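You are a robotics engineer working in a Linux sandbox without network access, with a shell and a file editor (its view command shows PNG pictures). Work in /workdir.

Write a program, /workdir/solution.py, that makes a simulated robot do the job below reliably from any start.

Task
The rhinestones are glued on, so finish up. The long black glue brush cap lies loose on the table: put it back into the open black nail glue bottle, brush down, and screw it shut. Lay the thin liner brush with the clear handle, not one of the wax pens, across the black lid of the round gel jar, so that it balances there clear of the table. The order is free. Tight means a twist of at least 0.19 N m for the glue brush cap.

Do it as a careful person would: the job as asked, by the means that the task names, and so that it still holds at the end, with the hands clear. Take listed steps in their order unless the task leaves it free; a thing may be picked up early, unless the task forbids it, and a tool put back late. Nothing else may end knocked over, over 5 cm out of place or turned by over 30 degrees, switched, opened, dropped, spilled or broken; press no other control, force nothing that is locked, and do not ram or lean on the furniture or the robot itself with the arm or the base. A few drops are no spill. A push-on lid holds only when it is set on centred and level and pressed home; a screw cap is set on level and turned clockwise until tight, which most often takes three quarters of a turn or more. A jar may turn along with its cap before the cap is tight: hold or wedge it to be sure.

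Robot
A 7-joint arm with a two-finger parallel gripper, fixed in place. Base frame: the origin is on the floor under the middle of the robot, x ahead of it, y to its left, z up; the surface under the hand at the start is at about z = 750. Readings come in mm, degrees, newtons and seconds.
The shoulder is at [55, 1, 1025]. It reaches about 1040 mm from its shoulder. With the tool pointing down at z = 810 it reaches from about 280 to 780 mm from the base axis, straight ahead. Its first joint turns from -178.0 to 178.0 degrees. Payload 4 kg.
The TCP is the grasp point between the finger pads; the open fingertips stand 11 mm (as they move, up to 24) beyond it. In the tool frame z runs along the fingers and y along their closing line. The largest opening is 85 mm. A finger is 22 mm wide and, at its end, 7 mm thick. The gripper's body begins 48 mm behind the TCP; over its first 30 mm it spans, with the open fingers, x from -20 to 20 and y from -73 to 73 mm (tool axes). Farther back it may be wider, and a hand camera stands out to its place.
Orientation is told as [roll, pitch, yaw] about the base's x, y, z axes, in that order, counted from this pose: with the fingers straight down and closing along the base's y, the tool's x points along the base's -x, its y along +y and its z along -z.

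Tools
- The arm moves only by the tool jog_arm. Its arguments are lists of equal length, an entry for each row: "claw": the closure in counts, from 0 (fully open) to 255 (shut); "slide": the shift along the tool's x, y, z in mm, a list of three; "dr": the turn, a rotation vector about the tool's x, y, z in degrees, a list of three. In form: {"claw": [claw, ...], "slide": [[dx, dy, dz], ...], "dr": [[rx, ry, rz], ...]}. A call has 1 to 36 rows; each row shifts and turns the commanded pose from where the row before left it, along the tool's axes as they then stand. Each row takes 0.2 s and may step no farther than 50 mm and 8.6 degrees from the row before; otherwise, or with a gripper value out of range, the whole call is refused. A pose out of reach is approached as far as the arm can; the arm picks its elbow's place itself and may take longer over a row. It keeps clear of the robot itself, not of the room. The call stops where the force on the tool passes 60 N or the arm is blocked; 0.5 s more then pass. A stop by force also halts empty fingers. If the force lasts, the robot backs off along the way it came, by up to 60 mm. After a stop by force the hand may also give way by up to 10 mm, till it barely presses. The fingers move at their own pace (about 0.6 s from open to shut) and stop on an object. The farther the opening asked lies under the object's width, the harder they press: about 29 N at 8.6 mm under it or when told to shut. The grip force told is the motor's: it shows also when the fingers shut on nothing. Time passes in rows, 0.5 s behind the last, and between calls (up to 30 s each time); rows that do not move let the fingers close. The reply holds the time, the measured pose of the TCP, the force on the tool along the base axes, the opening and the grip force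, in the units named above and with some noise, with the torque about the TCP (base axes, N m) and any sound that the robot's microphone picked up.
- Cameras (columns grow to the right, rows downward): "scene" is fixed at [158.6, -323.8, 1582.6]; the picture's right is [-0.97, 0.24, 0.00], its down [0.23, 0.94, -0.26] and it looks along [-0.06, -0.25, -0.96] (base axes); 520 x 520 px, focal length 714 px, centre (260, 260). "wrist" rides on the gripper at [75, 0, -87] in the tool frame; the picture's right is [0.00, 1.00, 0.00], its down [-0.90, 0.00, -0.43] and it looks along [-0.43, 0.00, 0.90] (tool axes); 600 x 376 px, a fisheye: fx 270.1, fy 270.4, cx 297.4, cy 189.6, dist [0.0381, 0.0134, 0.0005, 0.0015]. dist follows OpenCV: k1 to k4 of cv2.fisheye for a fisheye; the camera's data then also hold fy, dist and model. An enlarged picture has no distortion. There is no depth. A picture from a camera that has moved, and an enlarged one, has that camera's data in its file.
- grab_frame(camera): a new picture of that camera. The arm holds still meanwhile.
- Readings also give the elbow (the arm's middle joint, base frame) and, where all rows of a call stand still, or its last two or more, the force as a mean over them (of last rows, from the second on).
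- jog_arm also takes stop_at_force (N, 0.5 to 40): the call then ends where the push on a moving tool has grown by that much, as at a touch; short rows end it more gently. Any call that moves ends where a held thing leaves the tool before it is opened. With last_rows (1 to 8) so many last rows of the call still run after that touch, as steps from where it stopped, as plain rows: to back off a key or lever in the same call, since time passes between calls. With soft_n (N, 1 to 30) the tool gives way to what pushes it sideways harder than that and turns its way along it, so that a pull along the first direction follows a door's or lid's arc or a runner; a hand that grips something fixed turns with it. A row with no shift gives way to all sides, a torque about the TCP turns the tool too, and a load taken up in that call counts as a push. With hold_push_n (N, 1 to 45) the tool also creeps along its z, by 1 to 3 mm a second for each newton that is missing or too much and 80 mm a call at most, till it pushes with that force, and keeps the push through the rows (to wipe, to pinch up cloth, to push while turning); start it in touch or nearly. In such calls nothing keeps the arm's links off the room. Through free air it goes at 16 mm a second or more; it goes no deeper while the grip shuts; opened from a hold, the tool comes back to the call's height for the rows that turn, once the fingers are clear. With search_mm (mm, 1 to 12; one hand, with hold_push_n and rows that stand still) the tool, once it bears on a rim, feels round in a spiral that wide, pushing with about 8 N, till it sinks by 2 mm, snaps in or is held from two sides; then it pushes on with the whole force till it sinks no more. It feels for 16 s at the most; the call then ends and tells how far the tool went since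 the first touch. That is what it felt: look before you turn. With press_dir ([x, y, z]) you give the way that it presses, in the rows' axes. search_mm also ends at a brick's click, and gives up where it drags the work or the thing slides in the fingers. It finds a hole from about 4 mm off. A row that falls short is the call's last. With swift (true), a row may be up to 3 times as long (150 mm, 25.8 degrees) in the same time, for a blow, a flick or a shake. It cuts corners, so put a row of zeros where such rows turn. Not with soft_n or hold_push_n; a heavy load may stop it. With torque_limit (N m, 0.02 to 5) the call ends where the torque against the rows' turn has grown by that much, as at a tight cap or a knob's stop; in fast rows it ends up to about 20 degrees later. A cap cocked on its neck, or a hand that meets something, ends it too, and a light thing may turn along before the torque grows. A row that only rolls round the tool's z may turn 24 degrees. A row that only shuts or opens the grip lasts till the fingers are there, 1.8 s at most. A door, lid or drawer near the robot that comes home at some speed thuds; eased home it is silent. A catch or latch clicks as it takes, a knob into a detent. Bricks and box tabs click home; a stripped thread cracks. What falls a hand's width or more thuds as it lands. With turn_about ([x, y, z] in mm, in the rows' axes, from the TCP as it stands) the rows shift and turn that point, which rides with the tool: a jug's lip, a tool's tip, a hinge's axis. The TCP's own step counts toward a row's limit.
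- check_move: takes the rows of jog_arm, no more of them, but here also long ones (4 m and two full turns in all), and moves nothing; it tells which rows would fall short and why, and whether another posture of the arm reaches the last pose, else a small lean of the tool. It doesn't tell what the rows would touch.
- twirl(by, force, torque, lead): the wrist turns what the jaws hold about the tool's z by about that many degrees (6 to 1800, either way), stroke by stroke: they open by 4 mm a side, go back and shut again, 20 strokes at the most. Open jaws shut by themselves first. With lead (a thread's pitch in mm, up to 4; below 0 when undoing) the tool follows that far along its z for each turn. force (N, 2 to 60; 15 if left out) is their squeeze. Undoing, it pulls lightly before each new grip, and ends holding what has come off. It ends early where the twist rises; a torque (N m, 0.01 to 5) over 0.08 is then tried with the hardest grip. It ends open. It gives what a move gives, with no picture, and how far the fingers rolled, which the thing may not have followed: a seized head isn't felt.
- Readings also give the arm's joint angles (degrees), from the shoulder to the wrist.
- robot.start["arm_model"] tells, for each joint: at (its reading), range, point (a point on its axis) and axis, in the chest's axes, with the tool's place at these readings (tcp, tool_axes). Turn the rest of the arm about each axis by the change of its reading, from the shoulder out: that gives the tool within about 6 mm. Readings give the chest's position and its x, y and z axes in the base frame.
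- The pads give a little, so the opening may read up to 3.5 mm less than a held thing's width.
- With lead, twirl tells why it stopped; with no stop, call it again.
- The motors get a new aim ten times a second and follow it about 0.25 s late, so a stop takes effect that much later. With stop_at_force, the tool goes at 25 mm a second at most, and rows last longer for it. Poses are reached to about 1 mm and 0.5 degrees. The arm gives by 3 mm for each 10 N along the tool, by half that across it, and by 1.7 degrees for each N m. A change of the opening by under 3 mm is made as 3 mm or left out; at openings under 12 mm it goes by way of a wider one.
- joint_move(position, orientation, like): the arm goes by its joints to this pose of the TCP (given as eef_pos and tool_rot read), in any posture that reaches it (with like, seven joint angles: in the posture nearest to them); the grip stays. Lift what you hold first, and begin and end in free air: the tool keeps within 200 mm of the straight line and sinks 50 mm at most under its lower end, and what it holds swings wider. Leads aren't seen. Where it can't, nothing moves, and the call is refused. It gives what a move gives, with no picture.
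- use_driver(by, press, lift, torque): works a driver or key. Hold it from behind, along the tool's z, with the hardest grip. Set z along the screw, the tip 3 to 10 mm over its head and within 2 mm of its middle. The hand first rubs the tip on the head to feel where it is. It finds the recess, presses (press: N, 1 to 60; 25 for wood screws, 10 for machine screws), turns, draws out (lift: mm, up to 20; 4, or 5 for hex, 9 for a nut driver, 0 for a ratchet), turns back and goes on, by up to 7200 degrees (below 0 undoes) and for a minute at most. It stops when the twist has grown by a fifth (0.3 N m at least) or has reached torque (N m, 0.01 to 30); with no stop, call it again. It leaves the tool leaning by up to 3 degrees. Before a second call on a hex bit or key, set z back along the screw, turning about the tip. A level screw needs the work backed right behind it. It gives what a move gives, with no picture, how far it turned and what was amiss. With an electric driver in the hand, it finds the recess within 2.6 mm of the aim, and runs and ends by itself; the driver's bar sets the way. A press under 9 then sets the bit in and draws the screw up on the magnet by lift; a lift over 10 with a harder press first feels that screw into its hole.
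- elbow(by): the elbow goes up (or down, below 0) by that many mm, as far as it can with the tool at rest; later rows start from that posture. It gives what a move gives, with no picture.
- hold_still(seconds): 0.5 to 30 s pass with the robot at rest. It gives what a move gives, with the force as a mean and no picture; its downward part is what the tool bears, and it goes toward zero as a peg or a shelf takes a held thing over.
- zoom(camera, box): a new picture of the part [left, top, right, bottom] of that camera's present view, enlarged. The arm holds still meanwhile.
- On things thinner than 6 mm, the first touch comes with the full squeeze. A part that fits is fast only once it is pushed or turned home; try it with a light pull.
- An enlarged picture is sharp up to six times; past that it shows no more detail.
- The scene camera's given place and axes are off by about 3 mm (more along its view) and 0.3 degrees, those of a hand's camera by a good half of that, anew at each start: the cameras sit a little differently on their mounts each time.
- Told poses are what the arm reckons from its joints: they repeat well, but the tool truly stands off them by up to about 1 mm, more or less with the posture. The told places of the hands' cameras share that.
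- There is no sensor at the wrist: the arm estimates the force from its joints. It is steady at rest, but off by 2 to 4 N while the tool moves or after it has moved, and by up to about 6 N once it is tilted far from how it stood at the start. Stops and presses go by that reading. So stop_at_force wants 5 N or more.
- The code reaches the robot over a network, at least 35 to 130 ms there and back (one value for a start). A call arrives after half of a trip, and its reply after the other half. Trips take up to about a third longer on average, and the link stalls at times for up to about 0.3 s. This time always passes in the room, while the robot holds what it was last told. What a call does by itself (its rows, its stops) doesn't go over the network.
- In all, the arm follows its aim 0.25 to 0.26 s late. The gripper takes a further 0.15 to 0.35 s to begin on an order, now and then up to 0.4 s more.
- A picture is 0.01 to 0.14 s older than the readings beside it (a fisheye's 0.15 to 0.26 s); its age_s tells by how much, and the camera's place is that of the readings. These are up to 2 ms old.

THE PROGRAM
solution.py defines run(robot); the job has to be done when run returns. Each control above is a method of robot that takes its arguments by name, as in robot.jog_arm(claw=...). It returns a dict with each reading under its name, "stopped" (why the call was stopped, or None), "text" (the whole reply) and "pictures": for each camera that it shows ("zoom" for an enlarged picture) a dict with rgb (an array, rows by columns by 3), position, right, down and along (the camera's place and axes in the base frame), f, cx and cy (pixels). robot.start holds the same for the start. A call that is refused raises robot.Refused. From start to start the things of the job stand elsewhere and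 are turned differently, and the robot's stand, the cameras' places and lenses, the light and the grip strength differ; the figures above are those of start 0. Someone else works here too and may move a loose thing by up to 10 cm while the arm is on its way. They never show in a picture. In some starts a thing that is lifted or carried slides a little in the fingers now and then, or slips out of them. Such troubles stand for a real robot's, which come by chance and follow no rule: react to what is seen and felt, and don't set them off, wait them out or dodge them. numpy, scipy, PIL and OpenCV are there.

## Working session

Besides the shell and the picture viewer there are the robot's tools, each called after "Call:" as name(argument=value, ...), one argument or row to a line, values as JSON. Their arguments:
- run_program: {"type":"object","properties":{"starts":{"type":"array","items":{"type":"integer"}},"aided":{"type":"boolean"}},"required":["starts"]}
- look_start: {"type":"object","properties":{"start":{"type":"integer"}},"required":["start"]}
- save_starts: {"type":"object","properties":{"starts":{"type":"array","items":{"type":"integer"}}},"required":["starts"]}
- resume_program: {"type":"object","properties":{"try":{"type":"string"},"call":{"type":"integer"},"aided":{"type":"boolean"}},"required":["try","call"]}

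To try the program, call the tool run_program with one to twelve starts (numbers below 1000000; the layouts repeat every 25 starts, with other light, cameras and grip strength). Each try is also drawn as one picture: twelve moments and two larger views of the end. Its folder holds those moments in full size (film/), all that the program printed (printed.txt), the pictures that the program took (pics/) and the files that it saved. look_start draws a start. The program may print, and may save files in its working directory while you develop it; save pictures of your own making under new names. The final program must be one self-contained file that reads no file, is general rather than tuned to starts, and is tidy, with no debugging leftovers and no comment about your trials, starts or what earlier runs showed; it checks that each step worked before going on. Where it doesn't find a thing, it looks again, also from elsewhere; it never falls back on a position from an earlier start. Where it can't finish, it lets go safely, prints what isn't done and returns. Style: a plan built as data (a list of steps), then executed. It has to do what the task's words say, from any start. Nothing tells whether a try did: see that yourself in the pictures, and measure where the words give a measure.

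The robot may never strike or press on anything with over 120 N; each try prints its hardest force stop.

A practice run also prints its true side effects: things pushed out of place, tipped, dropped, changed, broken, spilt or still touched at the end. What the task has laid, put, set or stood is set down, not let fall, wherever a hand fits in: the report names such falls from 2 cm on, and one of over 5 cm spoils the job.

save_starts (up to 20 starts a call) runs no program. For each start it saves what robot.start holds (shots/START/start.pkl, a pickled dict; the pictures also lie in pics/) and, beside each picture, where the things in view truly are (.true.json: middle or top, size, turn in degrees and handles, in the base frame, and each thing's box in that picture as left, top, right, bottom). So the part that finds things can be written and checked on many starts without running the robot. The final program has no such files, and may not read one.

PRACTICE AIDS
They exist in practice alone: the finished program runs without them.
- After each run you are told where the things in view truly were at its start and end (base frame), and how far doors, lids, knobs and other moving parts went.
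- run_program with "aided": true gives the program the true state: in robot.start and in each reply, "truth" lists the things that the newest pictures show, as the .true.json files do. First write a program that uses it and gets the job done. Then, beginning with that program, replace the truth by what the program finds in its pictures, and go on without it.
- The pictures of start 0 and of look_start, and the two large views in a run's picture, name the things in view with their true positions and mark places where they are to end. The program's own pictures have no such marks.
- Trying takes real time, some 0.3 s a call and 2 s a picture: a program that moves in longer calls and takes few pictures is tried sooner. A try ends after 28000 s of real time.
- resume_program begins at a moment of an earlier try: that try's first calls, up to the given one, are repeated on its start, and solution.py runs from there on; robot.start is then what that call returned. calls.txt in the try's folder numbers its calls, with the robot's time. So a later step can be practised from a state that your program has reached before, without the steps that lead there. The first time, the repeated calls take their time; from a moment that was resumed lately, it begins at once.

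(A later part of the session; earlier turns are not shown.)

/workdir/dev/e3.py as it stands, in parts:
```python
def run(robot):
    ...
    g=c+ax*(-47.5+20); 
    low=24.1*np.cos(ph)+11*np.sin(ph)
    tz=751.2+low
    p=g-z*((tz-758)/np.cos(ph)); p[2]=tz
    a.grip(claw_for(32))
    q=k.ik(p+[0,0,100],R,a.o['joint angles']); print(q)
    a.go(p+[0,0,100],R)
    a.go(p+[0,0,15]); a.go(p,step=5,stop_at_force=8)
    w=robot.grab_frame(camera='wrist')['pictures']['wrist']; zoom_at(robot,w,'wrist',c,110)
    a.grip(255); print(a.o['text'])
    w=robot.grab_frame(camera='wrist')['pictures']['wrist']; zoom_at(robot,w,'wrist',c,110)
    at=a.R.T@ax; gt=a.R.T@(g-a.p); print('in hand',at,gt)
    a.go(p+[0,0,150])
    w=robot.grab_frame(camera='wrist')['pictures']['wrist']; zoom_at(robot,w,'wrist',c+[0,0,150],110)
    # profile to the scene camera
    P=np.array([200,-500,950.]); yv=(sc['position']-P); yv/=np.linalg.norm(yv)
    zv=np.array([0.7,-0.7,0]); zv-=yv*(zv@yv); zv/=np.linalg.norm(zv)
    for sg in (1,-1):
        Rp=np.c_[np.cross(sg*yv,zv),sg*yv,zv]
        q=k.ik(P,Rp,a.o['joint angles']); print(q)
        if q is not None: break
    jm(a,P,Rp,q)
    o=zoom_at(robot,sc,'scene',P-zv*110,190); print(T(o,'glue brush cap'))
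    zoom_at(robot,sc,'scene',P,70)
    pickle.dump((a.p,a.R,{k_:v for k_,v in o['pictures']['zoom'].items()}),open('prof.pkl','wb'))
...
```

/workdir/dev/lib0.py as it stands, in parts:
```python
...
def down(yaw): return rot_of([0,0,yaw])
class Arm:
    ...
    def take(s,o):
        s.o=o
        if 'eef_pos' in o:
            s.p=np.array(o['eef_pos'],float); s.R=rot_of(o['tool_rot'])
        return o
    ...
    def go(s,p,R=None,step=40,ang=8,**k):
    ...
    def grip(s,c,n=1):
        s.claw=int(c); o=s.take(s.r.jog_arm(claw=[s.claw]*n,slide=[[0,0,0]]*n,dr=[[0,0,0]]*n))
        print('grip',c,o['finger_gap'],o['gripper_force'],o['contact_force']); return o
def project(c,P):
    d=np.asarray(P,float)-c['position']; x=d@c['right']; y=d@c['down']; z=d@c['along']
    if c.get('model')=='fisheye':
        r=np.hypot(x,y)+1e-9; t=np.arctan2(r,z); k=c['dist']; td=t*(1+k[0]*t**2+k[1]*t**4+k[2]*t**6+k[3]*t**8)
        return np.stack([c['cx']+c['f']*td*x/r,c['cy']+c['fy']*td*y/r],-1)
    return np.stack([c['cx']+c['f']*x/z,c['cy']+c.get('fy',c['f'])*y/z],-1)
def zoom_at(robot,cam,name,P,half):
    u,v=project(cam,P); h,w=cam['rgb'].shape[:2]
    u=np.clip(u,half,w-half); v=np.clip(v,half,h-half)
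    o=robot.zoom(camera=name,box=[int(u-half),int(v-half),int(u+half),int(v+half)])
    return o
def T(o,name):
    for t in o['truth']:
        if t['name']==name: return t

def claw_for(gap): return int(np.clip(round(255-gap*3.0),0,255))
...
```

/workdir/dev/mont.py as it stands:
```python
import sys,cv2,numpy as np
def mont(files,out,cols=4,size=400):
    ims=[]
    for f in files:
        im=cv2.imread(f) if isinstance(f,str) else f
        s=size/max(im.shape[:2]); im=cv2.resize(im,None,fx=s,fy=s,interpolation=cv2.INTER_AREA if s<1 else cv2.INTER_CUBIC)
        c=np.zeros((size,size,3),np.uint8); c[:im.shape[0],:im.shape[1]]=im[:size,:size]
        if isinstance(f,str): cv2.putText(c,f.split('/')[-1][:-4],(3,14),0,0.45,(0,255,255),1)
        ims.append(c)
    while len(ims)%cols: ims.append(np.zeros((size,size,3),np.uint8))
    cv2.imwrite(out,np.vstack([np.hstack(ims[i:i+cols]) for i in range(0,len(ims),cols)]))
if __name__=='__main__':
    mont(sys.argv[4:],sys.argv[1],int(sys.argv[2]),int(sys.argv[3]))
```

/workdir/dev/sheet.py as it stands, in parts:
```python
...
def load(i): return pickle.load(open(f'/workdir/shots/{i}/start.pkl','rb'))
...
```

View /workdir/dev/m.png

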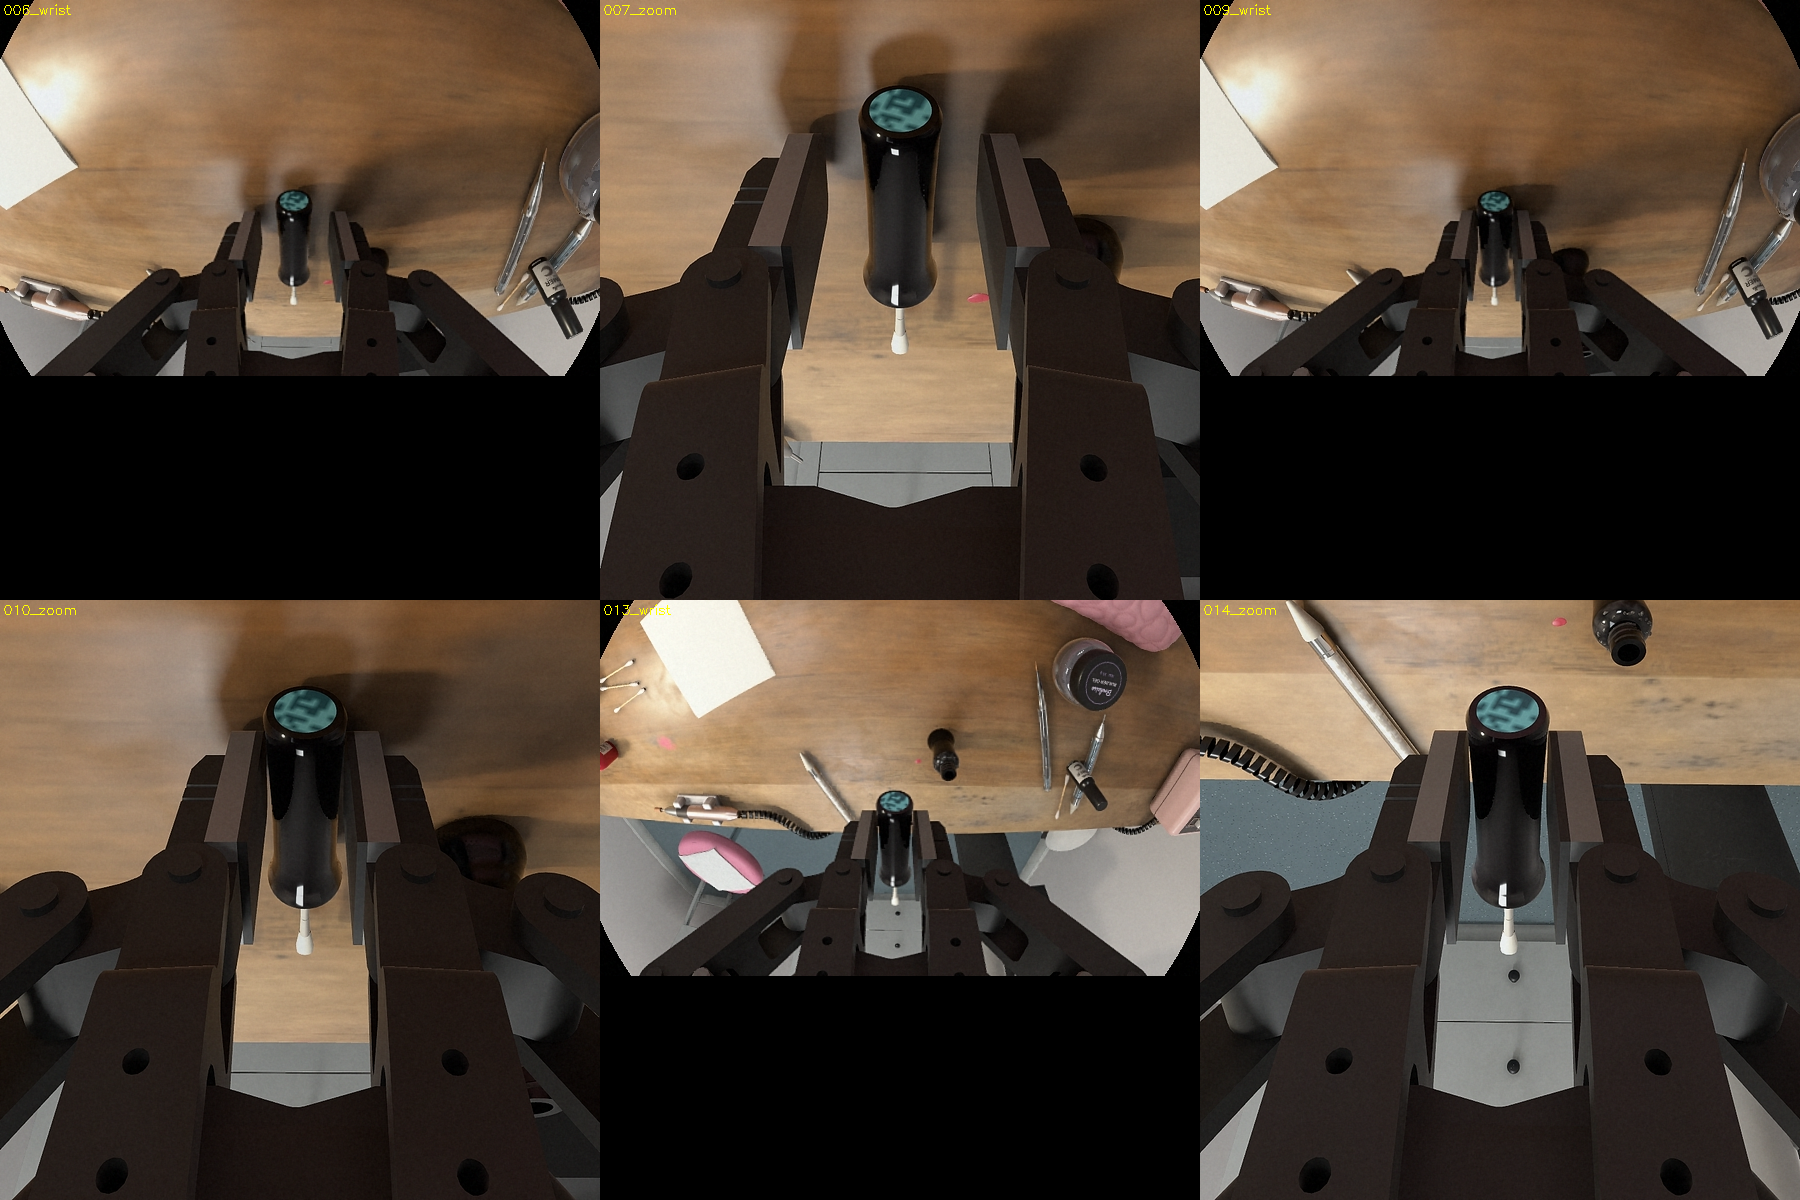

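```bash
cd /workdir; cat > dev/kin_.py <<'E'
import numpy as np
from scipy.spatial.transform import Rotation as Rot
def turn(axis,deg):
    a=np.radians(deg); x,y,z=axis; K=np.array([[0,-z,y],[z,0,-x],[-y,x,0]])
    return np.eye(3)+np.sin(a)*K+(1-np.cos(a))*K@K
def wrap(a): return (np.asarray(a)+180)%360-180
class Kin:
    def __init__(s,start):
        m=start['arm_model']; C=np.array(start['chest axes']).T; c=np.array(start['chest position'])
        s.at=np.array(m['at']); s.lim=np.array(m['range'])
        s.pt=np.array(m['point'])@C.T+c; s.ax=np.array(m['axis'])@C.T; s.ax/=np.linalg.norm(s.ax,axis=1)[:,None]
        s.tcp=C@np.array(m['tcp'])+c; s.R=C@np.array(m['tool_axes']).T
        t,s.Rz,P,A=s.fk(np.zeros(7))
        s.S=np.r_[P[0,:2],P[1,2]]; s.l1=P[3,2]-P[1,2]; s.l2=P[5,2]-P[3,2]; s.l3=t[2]-P[5,2]
        s.sg=np.sign(A.sum(1))
    def fk(s,q):
        R=np.eye(3); t=np.zeros(3); P=[];A=[]
        for i in range(7):
            P.append(R@s.pt[i]+t); A.append(R@s.ax[i])
            Q=turn(s.ax[i],q[i]-s.at[i]); t=t+R@(s.pt[i]-Q@s.pt[i]); R=R@Q
        return R@s.tcp+t,R@s.R,np.array(P),np.array(A)
    def postures(s,p,R,swivels=(0,-20,20,-40,40,-60,60)):
        W=p-R[:,2]*s.l3; d=W-s.S; L=np.linalg.norm(d); d/=L
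        c=(s.l1**2+L*L-s.l2**2)/(2*s.l1*L); out=[]
        if abs(c)>=1: return out
        up=np.array([0,0,1.])-d*d[2]; up/=np.linalg.norm(up); Z=[0,0,1];Y=[0,1,0]
        for sw in swivels:
            u=d*c+np.sqrt(1-c*c)*(turn(d,sw)@up); f=(W-s.S-u*s.l1)/s.l2
            a1=np.degrees(np.arctan2(u[1],u[0])); a2=np.degrees(np.arccos(u[2])); M=turn(Z,a1)@turn(Y,a2); v=M.T@f
            a3=np.degrees(np.arctan2(v[1],v[0])); a4=np.degrees(np.arccos(v[2])); M=M@turn(Z,a3)@turn(Y,a4); N=M.T@R@s.Rz.T
            a5=np.degrees(np.arctan2(N[1,2],N[0,2])); a6=np.degrees(np.arccos(np.clip(N[2,2],-1,1))); a7=np.degrees(np.arctan2(N[2,1],-N[2,0]))
            for w in ((a5,a6,a7),(a5+180,-a6,a7+180)):
                q=wrap(np.array([a1,a2,a3,a4,*w])*s.sg)
                m=min((q-s.lim[:,0]).min(),(s.lim[:,1]-q).min())
                if m>0: out.append((sw,m,q))
        return out
    def ik(s,p,R,q0):
        c=s.postures(np.asarray(p,float),R)
        if not c: return None
        return min(c,key=lambda e:abs(e[0])+3*max(0,15-e[1])+0.1*np.abs(e[2]-q0).sum())[2]
E
cd dev; python3 - <<'E'
from kin_ import *; from sheet import *
s=load(0); k=Kin(s)
for q in ([-81.4, 46.3, -0.1, 71.6, -0.5, 62.3, -98.4],[-129.6, 74.9, -69.8, 134.4, -17.3, -55.2, -100.9]):
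    p,R,_,_=k.fk(q)
    for sw,m,qq in k.postures(p,R): print(sw,round(m),np.round(qq),np.round(k.fk(qq)[0]-p,1))
E
cd ..; python3 - <<'E'
s=open('dev/e3.py').read()
s=s.replace("a.go(p+[0,0,150])","a.go(p+[0,0,80]); a.go(p+[-20,80,150])")
s=s.replace("zv=np.array([0.7,-0.7,0])","zv=np.array([1,-0.1,0])")
s=s.replace("    w=robot.grab_frame(camera='wrist')['pictures']['wrist']; zoom_at(robot,w,'wrist',c,110)\n","")
s=s.replace("    w=robot.grab_frame(camera='wrist')['pictures']['wrist']; zoom_at(robot,w,'wrist',c+[0,0,150],110)\n","")
open('dev/e3.py','w').write(s)
E
cat dev/lib0.py dev/kin_.py dev/e3.py > solution.py
```

```text
0 55 [-81.  46.   0.  72.  -1.  62. -98.] [ 1.4  0.2 -0. ]
-20 52 [-68.  49.  26.  72. -22.  65. -84.] [ 1.5 -3.6 -4.2]
-20 17 [-68.  49.  26.  72. 158. -65.  96.] [ 0.9 -3.5 -4.1]
20 52 [ -94.   49.  -26.   72.   21.   65. -113.] [0.4 3.9 4.2]
20 16 [ -94.   49.  -26.   72. -159.  -65.   67.] [-0.3  3.7  4.3]
-40 45 [-58.  55.  50.  72. -42.  72. -72.] [ 0.4 -6.8 -8. ]
-40 37 [-58.  55.  50.  72. 138. -72. 108.] [-0.2 -6.5 -7.9]
40 46 [-104.   55.  -50.   72.   41.   71. -125.] [-1.7  6.5  8. ]
40 36 [-104.   55.  -50.   72. -139.  -71.   55.] [-2.3  6.2  8.1]
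-60 35 [-52.  63.  70.  72. -58.  82. -63.] [ -2.2  -9.  -10.8]
-60 35 [-52.  63.  70.  72. 122. -82. 117.] [ -2.8  -8.6 -10.6]
60 35 [-110.   63.  -70.   72.   58.   82. -134.] [-4.8  7.8 10.7]
60 35 [-110.   63.  -70.   72. -122.  -82.   46.] [-5.4  7.4 10.8]
0 9 [ -86.   44.    0.  136. -154.   60.   -0.] [ 0.8 -0.2  0. ]
-20 9 [ -65.   47.   28.  136. -147.   70.  -19.] [ 1.1 -4.1 -4.2]
-20 9 [-65.  47.  28. 136.  33. -70. 161.] [ 1.6 -3.6 -4.3]
20 9 [-106.   47.  -28.  136. -166.   53.   23.] [0.4 3.8 4.3]
20 9 [-106.   47.  -28.  136.   14.  -53. -157.] [1.  4.1 4.6]
-40 9 [ -51.   57.   50.  136. -143.   81.  -36.] [ 0.5 -6.7 -8. ]
-40 9 [-51.  57.  50. 136.  37. -81. 144.] [ 0.9 -6.2 -8.3]
40 9 [-121.   57.  -50.  136.   -1.  -51. -132.] [-0.1  6.4  8.6]
-60 9 [ -42.   70.   67.  136. -143.   93.  -52.] [ -1.6  -8.2 -10.8]
-60 9 [-42.  70.  67. 136.  37. -93. 128.] [ -1.3  -7.6 -11.2]
60 9 [-129.   70.  -67.  136.  164.   54.   73.] [-2.8  7.6 10.9]
60 9 [-129.   70.  -67.  136.  -16.  -54. -107.] [-2.5  7.4 11.5]
```

Call:
run_program(
  starts=[0],
  aided=true,
)

```text
start 0: the program crashed; ended at 20 s after 11 calls; force stops 0; side effects: glue bottle/cap is still touched; picture: runs/007_start0/film.png
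truly, at the start (base frame, mm): nail glue bottle middle [237.0, -559.0, 778.0], turned -118.0 degrees; liner brush middle [131.0, -574.0, 755.0], turned -67.0 degrees; gel jar lid middle [116.0, -646.0, 789.0], turned 0.0 degrees; direction slider middle [-140.0, -503.0, 825.0], slid to 0.0 (shut 0.0, open 14.0); drill power switch middle [-132.0, -543.0, 822.0], turned to -13.0 degrees (shut -13.0, open 13.0); primer brush cap middle [75.0, -533.0, 787.0], turned 8.0 degrees; speed dial middle [-191.0, -542.0, 826.0], turned to 0.0 degrees (shut 0.0, open 270.0); nail drill control box middle [-170.0, -525.0, 785.0], turned 0.0 degrees; primer bottle middle [75.0, -533.0, 774.0], turned 8.0 degrees; blue wax pen middle [56.0, -533.0, 756.0], turned 97.0 degrees; cotton swab middle [71.0, -486.0, 752.0], turned 102.0 degrees; builder gel jar middle [116.0, -646.0, 770.0], turned 0.0 degrees; coiled cord middle [161.0, -405.0, 678.0]; glue brush cap middle [280.0, -567.0, 759.0], turned 0.0 degrees; gel curing lamp middle [-180.0, -825.0, 800.0], turned 0.0 degrees
truly, at the end (base frame, mm): nail glue bottle middle [237.0, -559.0, 778.0], turned -118.0 degrees; liner brush middle [131.0, -574.0, 755.0], turned -67.0 degrees; gel jar lid middle [116.0, -646.0, 789.0], turned 0.0 degrees; glue brush cap middle [223.0, -527.0, 959.0], turned -72.0 degrees; cotton swab middle [71.0, -486.0, 752.0], turned 102.0 degrees; blue wax pen middle [56.0, -533.0, 756.0], turned 97.0 degrees; pearl wax pen middle [349.0, -480.0, 755.0], turned -67.0 degrees; builder gel jar middle [116.0, -646.0, 770.0], turned 0.0 degrees; coiled cord middle [161.0, -405.0, 678.0]; quilted arm rest middle [216.0, -792.0, 772.0]; paper towel middle [460.0, -669.0, 751.0], its own corners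 [[531.0, -706.0, 750.0], [531.0, -706.0, 751.0], [427.0, -741.0, 751.0], [427.0, -741.0, 750.0]], 53% lying open; nail drill handpiece middle [547.0, -465.0, 766.0], turned 0.0 degrees; handpiece cradle middle [550.0, -465.0, 761.0], turned 0.0 degrees; nail drill control box middle [-170.0, -525.0, 785.0], turned 0.0 degrees; speed dial middle [-191.0, -542.0, 826.0], turned to 0.0 degrees (shut 0.0, open 270.0)
truly, parts that move: direction slider slides from 0 (shut) to 14 (open) mm: 0 at the start, 0 to 0 on the way, 0 at the end; drill power switch turns from -13 (shut) to 13 (open) degrees: -13 at the start, -13 to -13 on the way, -13 at the end; speed dial turns from 0 (shut) to 270 (open) degrees: 0 at the start, 0 to 0 on the way, 0 at the end
1  -0.05] F [-0.3, -0.7, -0.4] gap 32.4 None q [-74.8, 74.8, -15.4, 24.6, 9.7, 95.5, -20.9]
go [ 280.3 -599.7  777.3] err [-0.43  0.08 -0.33] [ 0.1   0.1  -0.05] F [-0.6, -1.0, 0.6] gap 32.4 None q [-74.9, 75.7, -15.3, 25.5, 9.7, 93.8, -20.9]
grip 255 17.9 28.7 [-0.7, -0.8, 0.6]
time: 8.5
eef_pos: [280.0, -599.7, 777.0]
tool_rot: [0.1, -15.0, 90.5]
contact_force: [-0.7, -0.8, 0.6]
mean force: [-0.63, -0.88, 0.61]
wrist_torque: [-0.02, -0.15, -0.01]
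finger_gap: 17.9
gripper_force: 28.7
joint angles: [-74.9, 75.6, -15.3, 25.6, 9.7, 93.7, -20.9]
elbow: [160.9, -395.1, 1131.1]
joints allow a turn about the tool's z of: [160.0, -200.0]
chest position: [-0.1, 0.1, 1025.0]
chest axes: [[1.0, 0.0, 0.0], [0.0, 1.0, 0.0], [0.0, 0.0, 1.0]]
in hand [-9.65925044e-01  8.21294289e-04  2.58820663e-01] [-0.36289032 -0.35305913 18.73161974]
go [ 280.3 -599.7  857.3] err [-0.43  0.28 -1.33] [-0.    0.1  -0.05] F [0.6, 0.1, 0.1] gap 17.9 None q [-74.0, 72.8, -14.7, 17.4, 8.9, 104.5, -20.5]
go [ 260.3 -519.7  927.3] err [-0.23  0.48 -1.13] [-0.    0.1  -0.05] F [-0.8, -0.5, -0.7] gap 17.9 None q [-79.1, 52.3, -20.0, 51.0, 9.5, 92.4, -25.6]
[-109.34791899   63.81358481    0.           92.24326822  -78.24337755
  100.55572931  -98.29620483]
jm [ 200. -500.  950.] err [ 0.4  0.5 -0.3] [ 0.05  0.02 -0.19] None [-109.4, 63.8, 0.1, 92.6, -78.3, 100.6, -98.0] [-2.6, 3.2, 1.2]
{'name': 'glue brush cap', 'centre': [223.0, -527.0, 959.0], 'size': [18.0, 18.0, 95.0], 'yaw': -72.0, 'tilt': 106, 'foot_top_z': [937.0, 981.0]}
axis [-7.10358174e-04 -4.12175946e-04 -9.99999663e-01]
[-86.30883696  39.99323427   0.         137.28059634  26.66566846
 -72.55568558  -1.26109874]
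Traceback (most recent call last):
  File "solution.py", line 132, in run
    jm(a,p2+[0,0,60],R2,q)
    ~~^^^^^^^^^^^^^^^^^^^^
  File "solution.py", line 53, in jm
    o=a.take(a.r.joint_move(position=[float(x) for x in p],orientation=[float(x) for x in rpy_of(R)],**k))
             ~~~~~~~~~~~~~~^^^^^^^^^^^^^^^^^^^^^^^^^^^^^^^^^^^^^^^^^^^^^^^^^^^^^^^^^^^^^^^^^^^^^^^^^^^^^^
Refused: it found no way there; nothing moved
```

```bash
cd /workdir; python3 - <<'E'
import pickle,cv2,numpy as np,sys,glob
sys.path.insert(0,'dev')
from lib0 import project
p,R,c=pickle.load(open('runs/007_start0/prof.pkl','rb'))
im=c['rgb'][...,::-1]
X,Z=np.meshgrid(np.arange(-130,130,0.4),np.arange(-330,50,0.4),indexing='ij')
P=p+X[...,None]*R[:,0]+Z[...,None]*R[:,2]
uv=project(c,P).astype(np.float32)
o=cv2.remap(im,uv[...,0],uv[...,1],cv2.INTER_CUBIC)
o=(255*(o/255.)**0.7).astype(np.uint8)
for x in range(-120,130,20):
    y=int((x+130)/0.4); cv2.line(o,(0,y),(o.shape[1],y),(0,255,255),1); cv2.putText(o,str(x),(0,y),0,0.45,(0,0,255),1)
for z in range(-320,50,20):
    x=int((z+330)/0.4); cv2.line(o,(x,0),(x,o.shape[0]),(0,255,255),1); cv2.putText(o,str(z),(x,12),0,0.4,(0,0,255),1)
z2=cv2.resize(cv2.imread(sorted(glob.glob('runs/007_start0/pics/*zoom.png'))[-1]),(650,650))
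cv2.imwrite('dev/m.png',np.hstack([o,z2]))
E
```

```text
(no output)
```

View /workdir/dev/m.png

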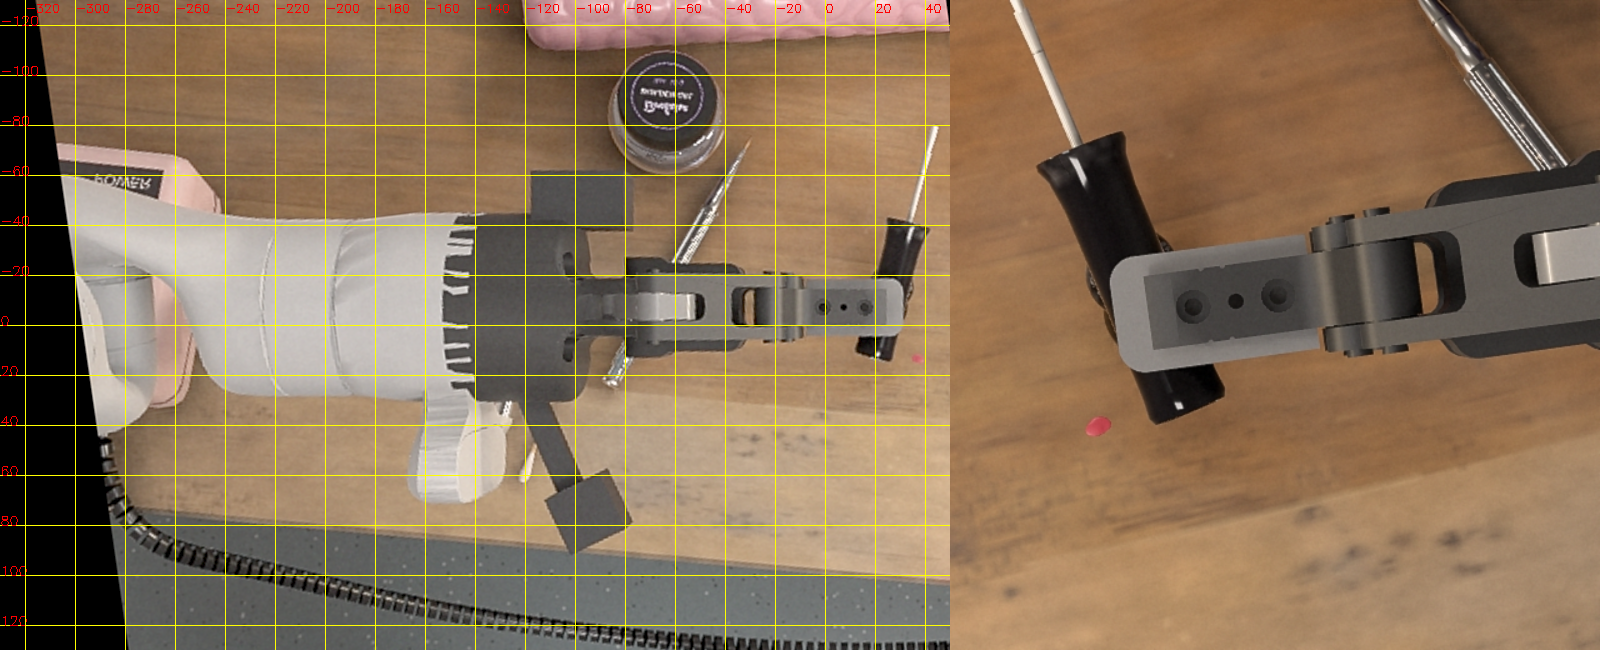

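```bash
cd /workdir; cat >> dev/lib0.py <<'E'
def travel(a,k,p,R,q=None):
    p=np.asarray(p,float); q0=np.array(a.o['joint angles'])
    q=k.ik(p,R,q0) if q is None else q
    p0,R0_=k.fk(q0)[:2]; p1,R1=k.fk(q)[:2]
    pts=[]
    for t in np.linspace(0,1,200):
        pp,RR=k.fk(q0+(q-q0)*t)[:2]
        pp=pp+(a.cp-p0)*(1-t)+(p-p1)*t; pp[2]=max(pp[2],min(a.cp[2],p[2]))
        pts.append((pp,RR))
    pts[-1]=(p,R)
    sl=[];dr=[];cp,cR=a.cp,a.cR
    for i,(pp,RR) in enumerate(pts):
        w=Rot.from_matrix(cR.T@RR).as_rotvec(degrees=True)
        if i==len(pts)-1 or np.linalg.norm(pp-cp)>30 or np.linalg.norm(w)>6.5:
            sl.append((cR.T@(pp-cp)).tolist()); dr.append(w.tolist()); cp,cR=pp,RR
    for i in range(0,len(sl),36):
        o=a.take(a.r.jog_arm(claw=[a.claw]*len(sl[i:i+36]),slide=sl[i:i+36],dr=dr[i:i+36]))
    a.cp,a.cR=p,R
    print('travel',len(sl),np.round(p,1),'err',np.round(a.p-p,2),np.round(Rot.from_matrix(a.R@R.T).as_rotvec(degrees=True),2),o['stopped'],o['joint angles'],np.round(q),o['contact_force'])
def wz(robot,P,half):
    w=robot.grab_frame(camera='wrist')['pictures']['wrist']; return zoom_at(robot,w,'wrist',P,half)
def show(o):
    for t in o['truth']:
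        if 'glue' in t['name']: print('   ',{k:v for k,v in t.items() if k not in('box','size')})
E
cat > dev/e4.py <<'E'
def run(robot):
    a=Arm(robot); s=robot.start; k=Kin(s); sc=s['pictures']['scene']
    b=np.array(T(s,'nail glue bottle')['centre']); c=np.array(T(s,'glue brush cap')['centre'])
    ax=np.array([-0.01,1,0.]); ax/=np.linalg.norm(ax)
    ph=np.radians(15)
    z=np.sin(ph)*ax+np.cos(ph)*np.array([0,0,-1.]); x=-np.cos(ph)*ax+np.sin(ph)*np.array([0,0,-1.]); y=np.cross(z,x); R=np.c_[x,y,z]
    g=c+ax*(-47.5+18); 
    low=24.1*np.cos(ph)+11*np.sin(ph)-1
    tz=751.2+low
    p=g-z*((tz-759)/np.cos(ph)); p[2]=tz
    a.grip(claw_for(32))
    travel(a,k,p+[0,0,80],R)
    a.go(p+[0,0,15]); a.go(p,step=5,stop_at_force=8)
    a.grip(255)
    at=a.R.T@ax; gt=a.R.T@(g-a.p); print('in hand',at,gt)
    a.go(p+[0,0,80]); a.go(p+[-20,80,150])
    az=np.array([0.5,-0.866,0])
    z=az*np.cos(ph)+np.array([0,0,-1])*np.sin(ph); x=az*np.sin(ph)+np.array([0,0,1])*np.cos(ph); R2=np.c_[x,np.cross(z,x),z]
    tip=gt+at*77
    p2=np.array([b[0],b[1],807+4])-R2@tip
    travel(a,k,p2+[0,0,60],R2)
    a.go(p2); a.go(p2)
    wz(robot,[b[0],b[1],830],60)
    show(zoom_at(robot,sc,'scene',[b[0],b[1],830],45))
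    for d in (14,30,40,46,52,58,64):
        o=a.go(p2-[0,0,d],step=3,stop_at_force=6)
        show(zoom_at(robot,sc,'scene',[b[0],b[1],830],45)); print(o['text'][-300:] if o['stopped'] else '')
        if o['stopped']: break
    wz(robot,[b[0],b[1],830],60)
    a.grip(claw_for(24)); show(zoom_at(robot,sc,'scene',[b[0],b[1],830],45))
    a.grip(claw_for(40))
    a.go(a.cp-R2[:,2]*50,step=10); show(wz(robot,[b[0],b[1],810],70))
    a.go(a.cp+[0,0,80])
    travel(a,k,[b[0],b[1],920],down(0))
    show(wz(robot,[b[0],b[1],830],50))
E
cat dev/lib0.py dev/kin_.py dev/e4.py > solution.py
```

```text
(no output)
```

Call:
run_program(
  starts=[0],
  aided=true,
)

```text
start 0: the program ran to its end; ended at 38 s after 35 calls; force stops 0; side effects: none; picture: runs/008_start0/film.png
truly, at the start (base frame, mm): nail glue bottle middle [237.0, -559.0, 778.0], turned -118.0 degrees; liner brush middle [131.0, -574.0, 755.0], turned -67.0 degrees; gel jar lid middle [116.0, -646.0, 789.0], turned 0.0 degrees; direction slider middle [-140.0, -503.0, 825.0], slid to 0.0 (shut 0.0, open 14.0); drill power switch middle [-132.0, -543.0, 822.0], turned to -13.0 degrees (shut -13.0, open 13.0); primer brush cap middle [75.0, -533.0, 787.0], turned 8.0 degrees; speed dial middle [-191.0, -542.0, 826.0], turned to 0.0 degrees (shut 0.0, open 270.0); nail drill control box middle [-170.0, -525.0, 785.0], turned 0.0 degrees; primer bottle middle [75.0, -533.0, 774.0], turned 8.0 degrees; blue wax pen middle [56.0, -533.0, 756.0], turned 97.0 degrees; cotton swab middle [71.0, -486.0, 752.0], turned 102.0 degrees; builder gel jar middle [116.0, -646.0, 770.0], turned 0.0 degrees; coiled cord middle [161.0, -405.0, 678.0]; glue brush cap middle [280.0, -567.0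, 759.0], turned 0.0 degrees; gel curing lamp middle [-180.0, -825.0, 800.0], turned 0.0 degrees
truly, at the end (base frame, mm): nail glue bottle middle [237.0, -559.0, 778.0], turned -118.0 degrees; liner brush middle [131.0, -574.0, 755.0], turned -67.0 degrees; gel jar lid middle [116.0, -646.0, 789.0], turned 0.0 degrees; glue brush cap middle [238.0, -557.0, 814.0], turned 32.0 degrees; primer brush cap middle [75.0, -533.0, 787.0], turned 8.0 degrees; pearl wax pen middle [349.0, -480.0, 755.0], turned -67.0 degrees; builder gel jar middle [116.0, -646.0, 770.0], turned 0.0 degrees; primer bottle middle [75.0, -533.0, 774.0], turned 8.0 degrees; blue wax pen middle [56.0, -533.0, 756.0], turned 97.0 degrees; cotton swab middle [71.0, -486.0, 752.0], turned 102.0 degrees; quilted arm rest middle [216.0, -792.0, 772.0]; coiled cord middle [161.0, -405.0, 678.0]; paper towel middle [460.0, -669.0, 751.0], its own corners [[531.0, -706.0, 750.0], [531.0, -706.0, 751.0], [427.0, -741.0, 751.0], [427.0, -741.0, 750.0]], 53% lying open; handpiece cradle middle [550.0, -465.0, 761.0], turned 0.0 degrees; drill power switch middle [-132.0, -543.0, 822.0], turned to -13.0 degrees (shut -13.0, open 13.0); direction slider middle [-140.0, -503.0, 825.0], slid to 0.0 (shut 0.0, open 14.0)
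truly, parts that move: direction slider slides from 0 (shut) to 14 (open) mm: 0 at the start, 0 to 0 on the way, 0 at the end; drill power switch turns from -13 (shut) to 13 (open) degrees: -13 at the start, -13 to -13 on the way, -13 at the end; speed dial turns from 0 (shut) to 270 (open) degrees: 0 at the start, 0 to 0 on the way, 0 at the end
 228.5 -543.3  847.3] err [0.17 0.48 1.62] [ 0.04 -0.07 -0.11] F [0.3, 4.4, 2.3] gap 17.9 None q [-100.3, 63.0, -18.0, 134.1, 25.0, -81.4, 21.8]
    {'name': 'nail glue bottle', 'centre': [237.0, -559.0, 778.0], 'yaw': -118.0, 'tilt': 0, 'foot_top_z': [750.0, 807.0]}
    {'name': 'glue brush cap', 'centre': [238.0, -558.0, 814.0], 'yaw': 32.0, 'tilt': 0, 'foot_top_z': [767.0, 862.0]}

go [ 228.5 -543.3  841.3] err [0.17 0.18 7.52] [-0.37 -0.16 -0.19] F [-0.5, 4.7, 1.6] gap 17.9 stopped in row 2: the force on the tool changed by as much as was asked; the commanded pose now lies on the row's line, as far along as the tool got q [-100.2, 63.4, -17.8, 134.0, 25.2, -82.1, 22.0]
    {'name': 'nail glue bottle', 'centre': [237.0, -559.0, 779.0], 'yaw': -118.0, 'tilt': 1, 'foot_top_z': [750.0, 807.0]}
    {'name': 'glue brush cap', 'centre': [238.0, -559.0, 815.0], 'yaw': 32.0, 'tilt': 1, 'foot_top_z': [767.0, 862.0]}
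allow a turn about the tool's z of: [300.0, -290.0]
chest position: [-0.1, 0.1, 1025.0]
chest axes: [[1.0, 0.0, 0.0], [0.0, 1.0, 0.0], [0.0, 0.0, 1.0]]
stopped in row 2: the force on the tool changed by as much as was asked; the commanded pose now lies on the row's line, as far along as the tool got
grip 183 23.9 0.0 [-0.2, 4.4, 0.2]
    {'name': 'nail glue bottle', 'centre': [237.0, -559.0, 778.0], 'yaw': -118.0, 'tilt': 0, 'foot_top_z': [750.0, 807.0]}
    {'name': 'glue brush cap', 'centre': [238.0, -558.0, 814.0], 'yaw': 31.0, 'tilt': 3, 'foot_top_z': [766.0, 862.0]}
grip 135 40.0 0.0 [0.2, 3.7, 1.4]
go [ 204.6 -501.3  861.7] err [ 0.05 -0.32  0.06] [0.68 0.42 0.  ] F [0.5, 2.2, -1.2] gap 40.0 None q [-103.4, 62.3, -15.6, 142.2, 29.0, -87.4, 24.4]
    {'name': 'nail glue bottle', 'centre': [237.0, -559.0, 778.0], 'yaw': -118.0, 'tilt': 0, 'foot_top_z': [750.0, 807.0]}
    {'name': 'glue brush cap', 'centre': [238.0, -557.0, 814.0], 'yaw': 32.0, 'tilt': 10, 'foot_top_z': [765.0, 862.0]}
go [ 204.6 -501.3  941.7] err [0.95 0.18 0.06] [ 0.53  0.28 -0.  ] F [-0.6, 4.1, -0.9] gap 40.0 None q [-104.7, 44.9, -18.7, 144.7, 26.1, -75.6, 15.8]
travel 21 [ 237. -559.  920.] err [ 0.5 -0.5 -0.3] [0.4 0.  0.3] None [-69.5, 43.7, 6.4, 64.9, -4.7, 72.0, -104.1] [ -72.   43.    0.   65.   -0.   71. -108.] [-0.3, 0.4, -0.7]
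    {'name': 'nail glue bottle', 'centre': [237.0, -559.0, 778.0], 'yaw': -118.0, 'tilt': 0, 'foot_top_z': [750.0, 807.0]}
    {'name': 'glue brush cap', 'centre': [238.0, -557.0, 814.0], 'yaw': 32.0, 'tilt': 10, 'foot_top_z': [765.0, 862.0]}
```

```bash
cd /workdir; cut -c1-170 runs/008_start0/printed.txt | head -34; cat runs/008_start0/calls.txt | tr '\n' ';'; python3 dev/mont.py dev/m.png 4 450 $(ls runs/008_start0/pics/*zoom.png | sed -n '1,2p;6,20p')
```

```text
grip 159 32.4 0.2 [-0.1, 0.1, 0.0]
travel 14 [ 280.3 -601.1  856.3] err [ 0.06 -0.16  0.47] [ 0.1   0.19 -0.02] None [-73.5, 74.0, -14.0, 14.1, 8.4, 106.5, -20.1] [-72.  73.  -0.  16.  -5. 105. -18.] [1.0,
go [ 280.3 -601.1  791.3] err [ 0.56 -0.46  0.27] [ 0.1   0.19 -0.02] F [-1.2, -0.7, -0.1] gap 32.4 None q [-74.3, 75.6, -13.6, 22.7, 8.2, 96.6, -20.4]
go [ 280.3 -601.1  776.3] err [ 0.56 -0.66  0.17] [ 0.1   0.19 -0.02] F [-0.6, 1.1, 1.0] gap 32.4 None q [-74.3, 76.5, -13.5, 23.4, 8.1, 95.0, -20.3]
grip 255 17.9 28.7 [-0.6, 1.1, 1.2]
in hand [-9.65471849e-01  3.63682632e-04  2.60507154e-01] [-0.5124016   0.49424812 18.47308426]
go [ 280.3 -601.1  856.3] err [0.66 0.14 0.07] [ 0.2   0.19 -0.02] F [-0.4, -2.7, -0.8] gap 17.9 None q [-73.4, 73.8, -12.9, 14.6, 7.4, 106.2, -20.1]
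go [ 260.3 -521.1  926.3] err [-0.14  0.94 -0.23] [ 0.2   0.19 -0.02] F [-0.4, -0.9, -0.6] gap 17.9 None q [-78.3, 52.4, -18.0, 50.4, 8.2, 92.8, -24.8]
travel 15 [ 228.5 -543.3  953.3] err [ 0.17 -0.22  1.12] [ 0.14 -0.04 -0.21] None [-102.9, 42.6, -22.7, 136.7, 21.6, -66.1, 13.3] [-86.  40.   0. 137.  27. -73.  -1.] [-0
go [ 228.5 -543.3  893.3] err [ 0.17 -0.02  0.12] [ 0.05 -0.09 -0.11] F [0.6, 3.7, 1.1] gap 17.9 None q [-100.8, 54.5, -19.3, 136.0, 23.3, -76.0, 18.4]
go [ 228.5 -543.3  893.3] err [0.17 0.18 0.32] [ 0.24 -0.01 -0.12] F [0.5, 3.7, 1.2] gap 17.9 None q [-100.8, 54.3, -19.4, 136.0, 23.2, -75.8, 18.3]
    {'name': 'nail glue bottle', 'centre': [237.0, -559.0, 778.0], 'yaw': -118.0, 'tilt': 0, 'foot_top_z': [750.0, 807.0]}
    {'name': 'glue brush cap', 'centre': [238.0, -558.0, 859.0], 'yaw': 32.0, 'tilt': 0, 'foot_top_z': [812.0, 907.0]}
go [ 228.5 -543.3  879.3] err [-0.03  0.28  0.82] [ 0.15 -0.06 -0.12] F [0.3, 3.0, 0.8] gap 17.9 None q [-100.4, 56.9, -18.7, 135.6, 23.7, -77.7, 19.2]
    {'name': 'nail glue bottle', 'centre': [237.0, -559.0, 778.0], 'yaw': -118.0, 'tilt': 0, 'foot_top_z': [750.0, 807.0]}
    {'name': 'glue brush cap', 'centre': [238.0, -558.0, 846.0], 'yaw': 32.0, 'tilt': 0, 'foot_top_z': [798.0, 893.0]}

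go [ 228.5 -543.3  863.3] err [0.67 0.28 0.02] [ 0.14 -0.04 -0.21] F [0.1, 3.2, 1.7] gap 17.9 None q [-100.6, 60.2, -18.7, 134.9, 24.2, -79.6, 21.0]
    {'name': 'nail glue bottle', 'centre': [237.0, -559.0, 778.0], 'yaw': -118.0, 'tilt': 0, 'foot_top_z': [750.0, 807.0]}
    {'name': 'glue brush cap', 'centre': [238.0, -558.0, 829.0], 'yaw': 32.0, 'tilt': 0, 'foot_top_z': [781.0, 876.0]}

go [ 228.5 -543.3  853.3] err [0.47 0.78 0.42] [ 0.23  0.01 -0.21] F [-0.8, 3.2, 2.5] gap 17.9 None q [-100.4, 61.9, -18.2, 134.4, 24.7, -80.7, 21.5]
    {'name': 'nail glue bottle', 'centre': [237.0, -559.0, 778.0], 'yaw': -118.0, 'tilt': 0, 'foot_top_z': [750.0, 807.0]}
    {'name': 'glue brush cap', 'centre': [238.0, -558.0, 819.0], 'yaw': 32.0, 'tilt': 0, 'foot_top_z': [772.0, 867.0]}

go [ 228.5 -543.3  847.3] err [0.17 0.48 1.62] [ 0.04 -0.07 -0.11] F [0.3, 4.4, 2.3] gap 17.9 None q [-100.3, 63.0, -18.0, 134.1, 25.0, -81.4, 21.8]
    {'name': 'nail glue bottle', 'centre': [237.0, -559.0, 778.0], 'yaw': -118.0, 'tilt': 0, 'foot_top_z': [750.0, 807.0]}
    {'name': 'glue brush cap', 'centre': [238.0, -558.0, 814.0], 'yaw': 32.0, 'tilt': 0, 'foot_top_z': [767.0, 862.0]}

go [ 228.5 -543.3  841.3] err [0.17 0.18 7.52] [-0.37 -0.16 -0.19] F [-0.5, 4.7, 1.6] gap 17.9 stopped in row 2: the force on the tool changed by as much as was asked; th
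    {'name': 'nail glue bottle', 'centre': [237.0, -559.0, 779.0], 'yaw': -118.0, 'tilt': 1, 'foot_top_z': [750.0, 807.0]}
    {'name': 'glue brush cap', 'centre': [238.0, -559.0, 815.0], 'yaw': 32.0, 'tilt': 1, 'foot_top_z': [767.0, 862.0]}
allow a turn about the tool's z of: [300.0, -290.0]
chest position: [-0.1, 0.1, 1025.0]
1 1.4 s jog_arm;2 5.7 s jog_arm;3 7.5 s jog_arm;4 8.7 s jog_arm;5 10.1 s jog_arm;6 11.3 s jog_arm;7 12.8 s jog_arm;8 16.7 s jog_arm;9 17.8 s jog_arm;10 18.6 s jog_arm;11 18.9 s grab_frame;12 19.0 s zoom;13 19.3 s zoom;14 20.9 s jog_arm;15 21.1 s zoom;16 23.1 s jog_arm;17 23.2 s zoom;18 24.6 s jog_arm;19 24.7 s zoom;20 25.8 s jog_arm;21 25.9 s zoom;22 27.1 s jog_arm;23 27.2 s zoom;24 27.4 s grab_frame;25 27.5 s zoom;26 28.7 s jog_arm;27 28.8 s zoom;28 30.0 s jog_arm;29 31.6 s jog_arm;30 31.8 s grab_frame;31 31.9 s zoom;32 33.0 s jog_arm;33 37.9 s jog_arm;34 38.0 s grab_frame;35 38.1 s zoom;
```

View /workdir/dev/m.png

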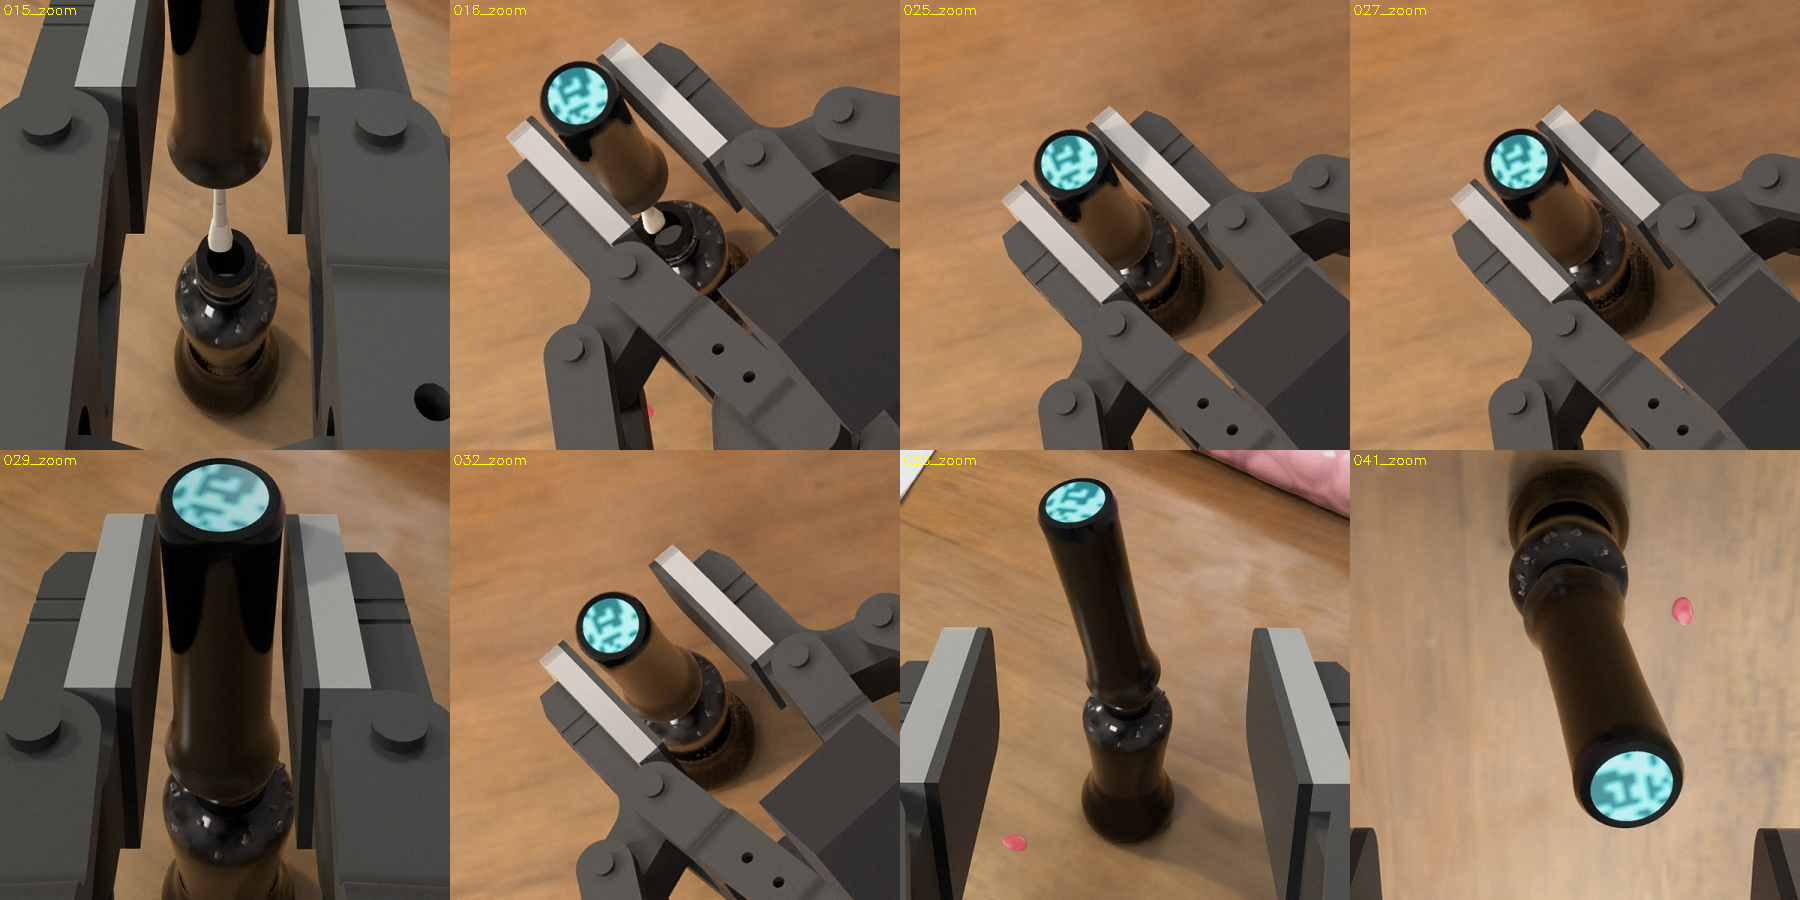

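```bash
cd /workdir; cat > dev/e5.py <<'E'
def run(robot):
    a=Arm(robot); s=pickle.load(open('/workdir/shots/0/start.pkl','rb')); k=Kin(s); sc=s['pictures']['scene']
    print(robot.start.keys())
    a.claw=255; b=np.array([237,-559,778.])
    a.cp=np.array([228.5,-543.3,853.3])
    a.go(a.cp+[-1.2,-1.2,0]); 
    show(zoom_at(robot,sc,'scene',[b[0],b[1],830],45))
    o=a.go(a.cp-[0,0,15],step=2,stop_at_force=8)
    show(zoom_at(robot,sc,'scene',[b[0],b[1],830],45))
    d=a.R.T@np.array([0,0,-1.])
    o=a.take(robot.jog_arm(claw=[255]*5,slide=[[0,0,0]]*5,dr=[[0,0,0]]*5,hold_push_n=10,search_mm=3,press_dir=d.tolist())); print(o['text'])
    show(zoom_at(robot,sc,'scene',[b[0],b[1],830],45))
    a.cp=a.p; a.cR=a.R
    a.grip(claw_for(24)); show(zoom_at(robot,sc,'scene',[b[0],b[1],830],45))
    a.grip(claw_for(40))
    a.go(a.cp-a.R[:,2]*50,step=10); show(wz(robot,[b[0],b[1],810],70))
    a.go(a.cp+[0,0,80])
    travel(a,k,[b[0],b[1],920],down(0))
    show(wz(robot,[b[0],b[1],830],50))
E
cat dev/lib0.py dev/kin_.py dev/e5.py > solution.py
```

```text
(no output)
```

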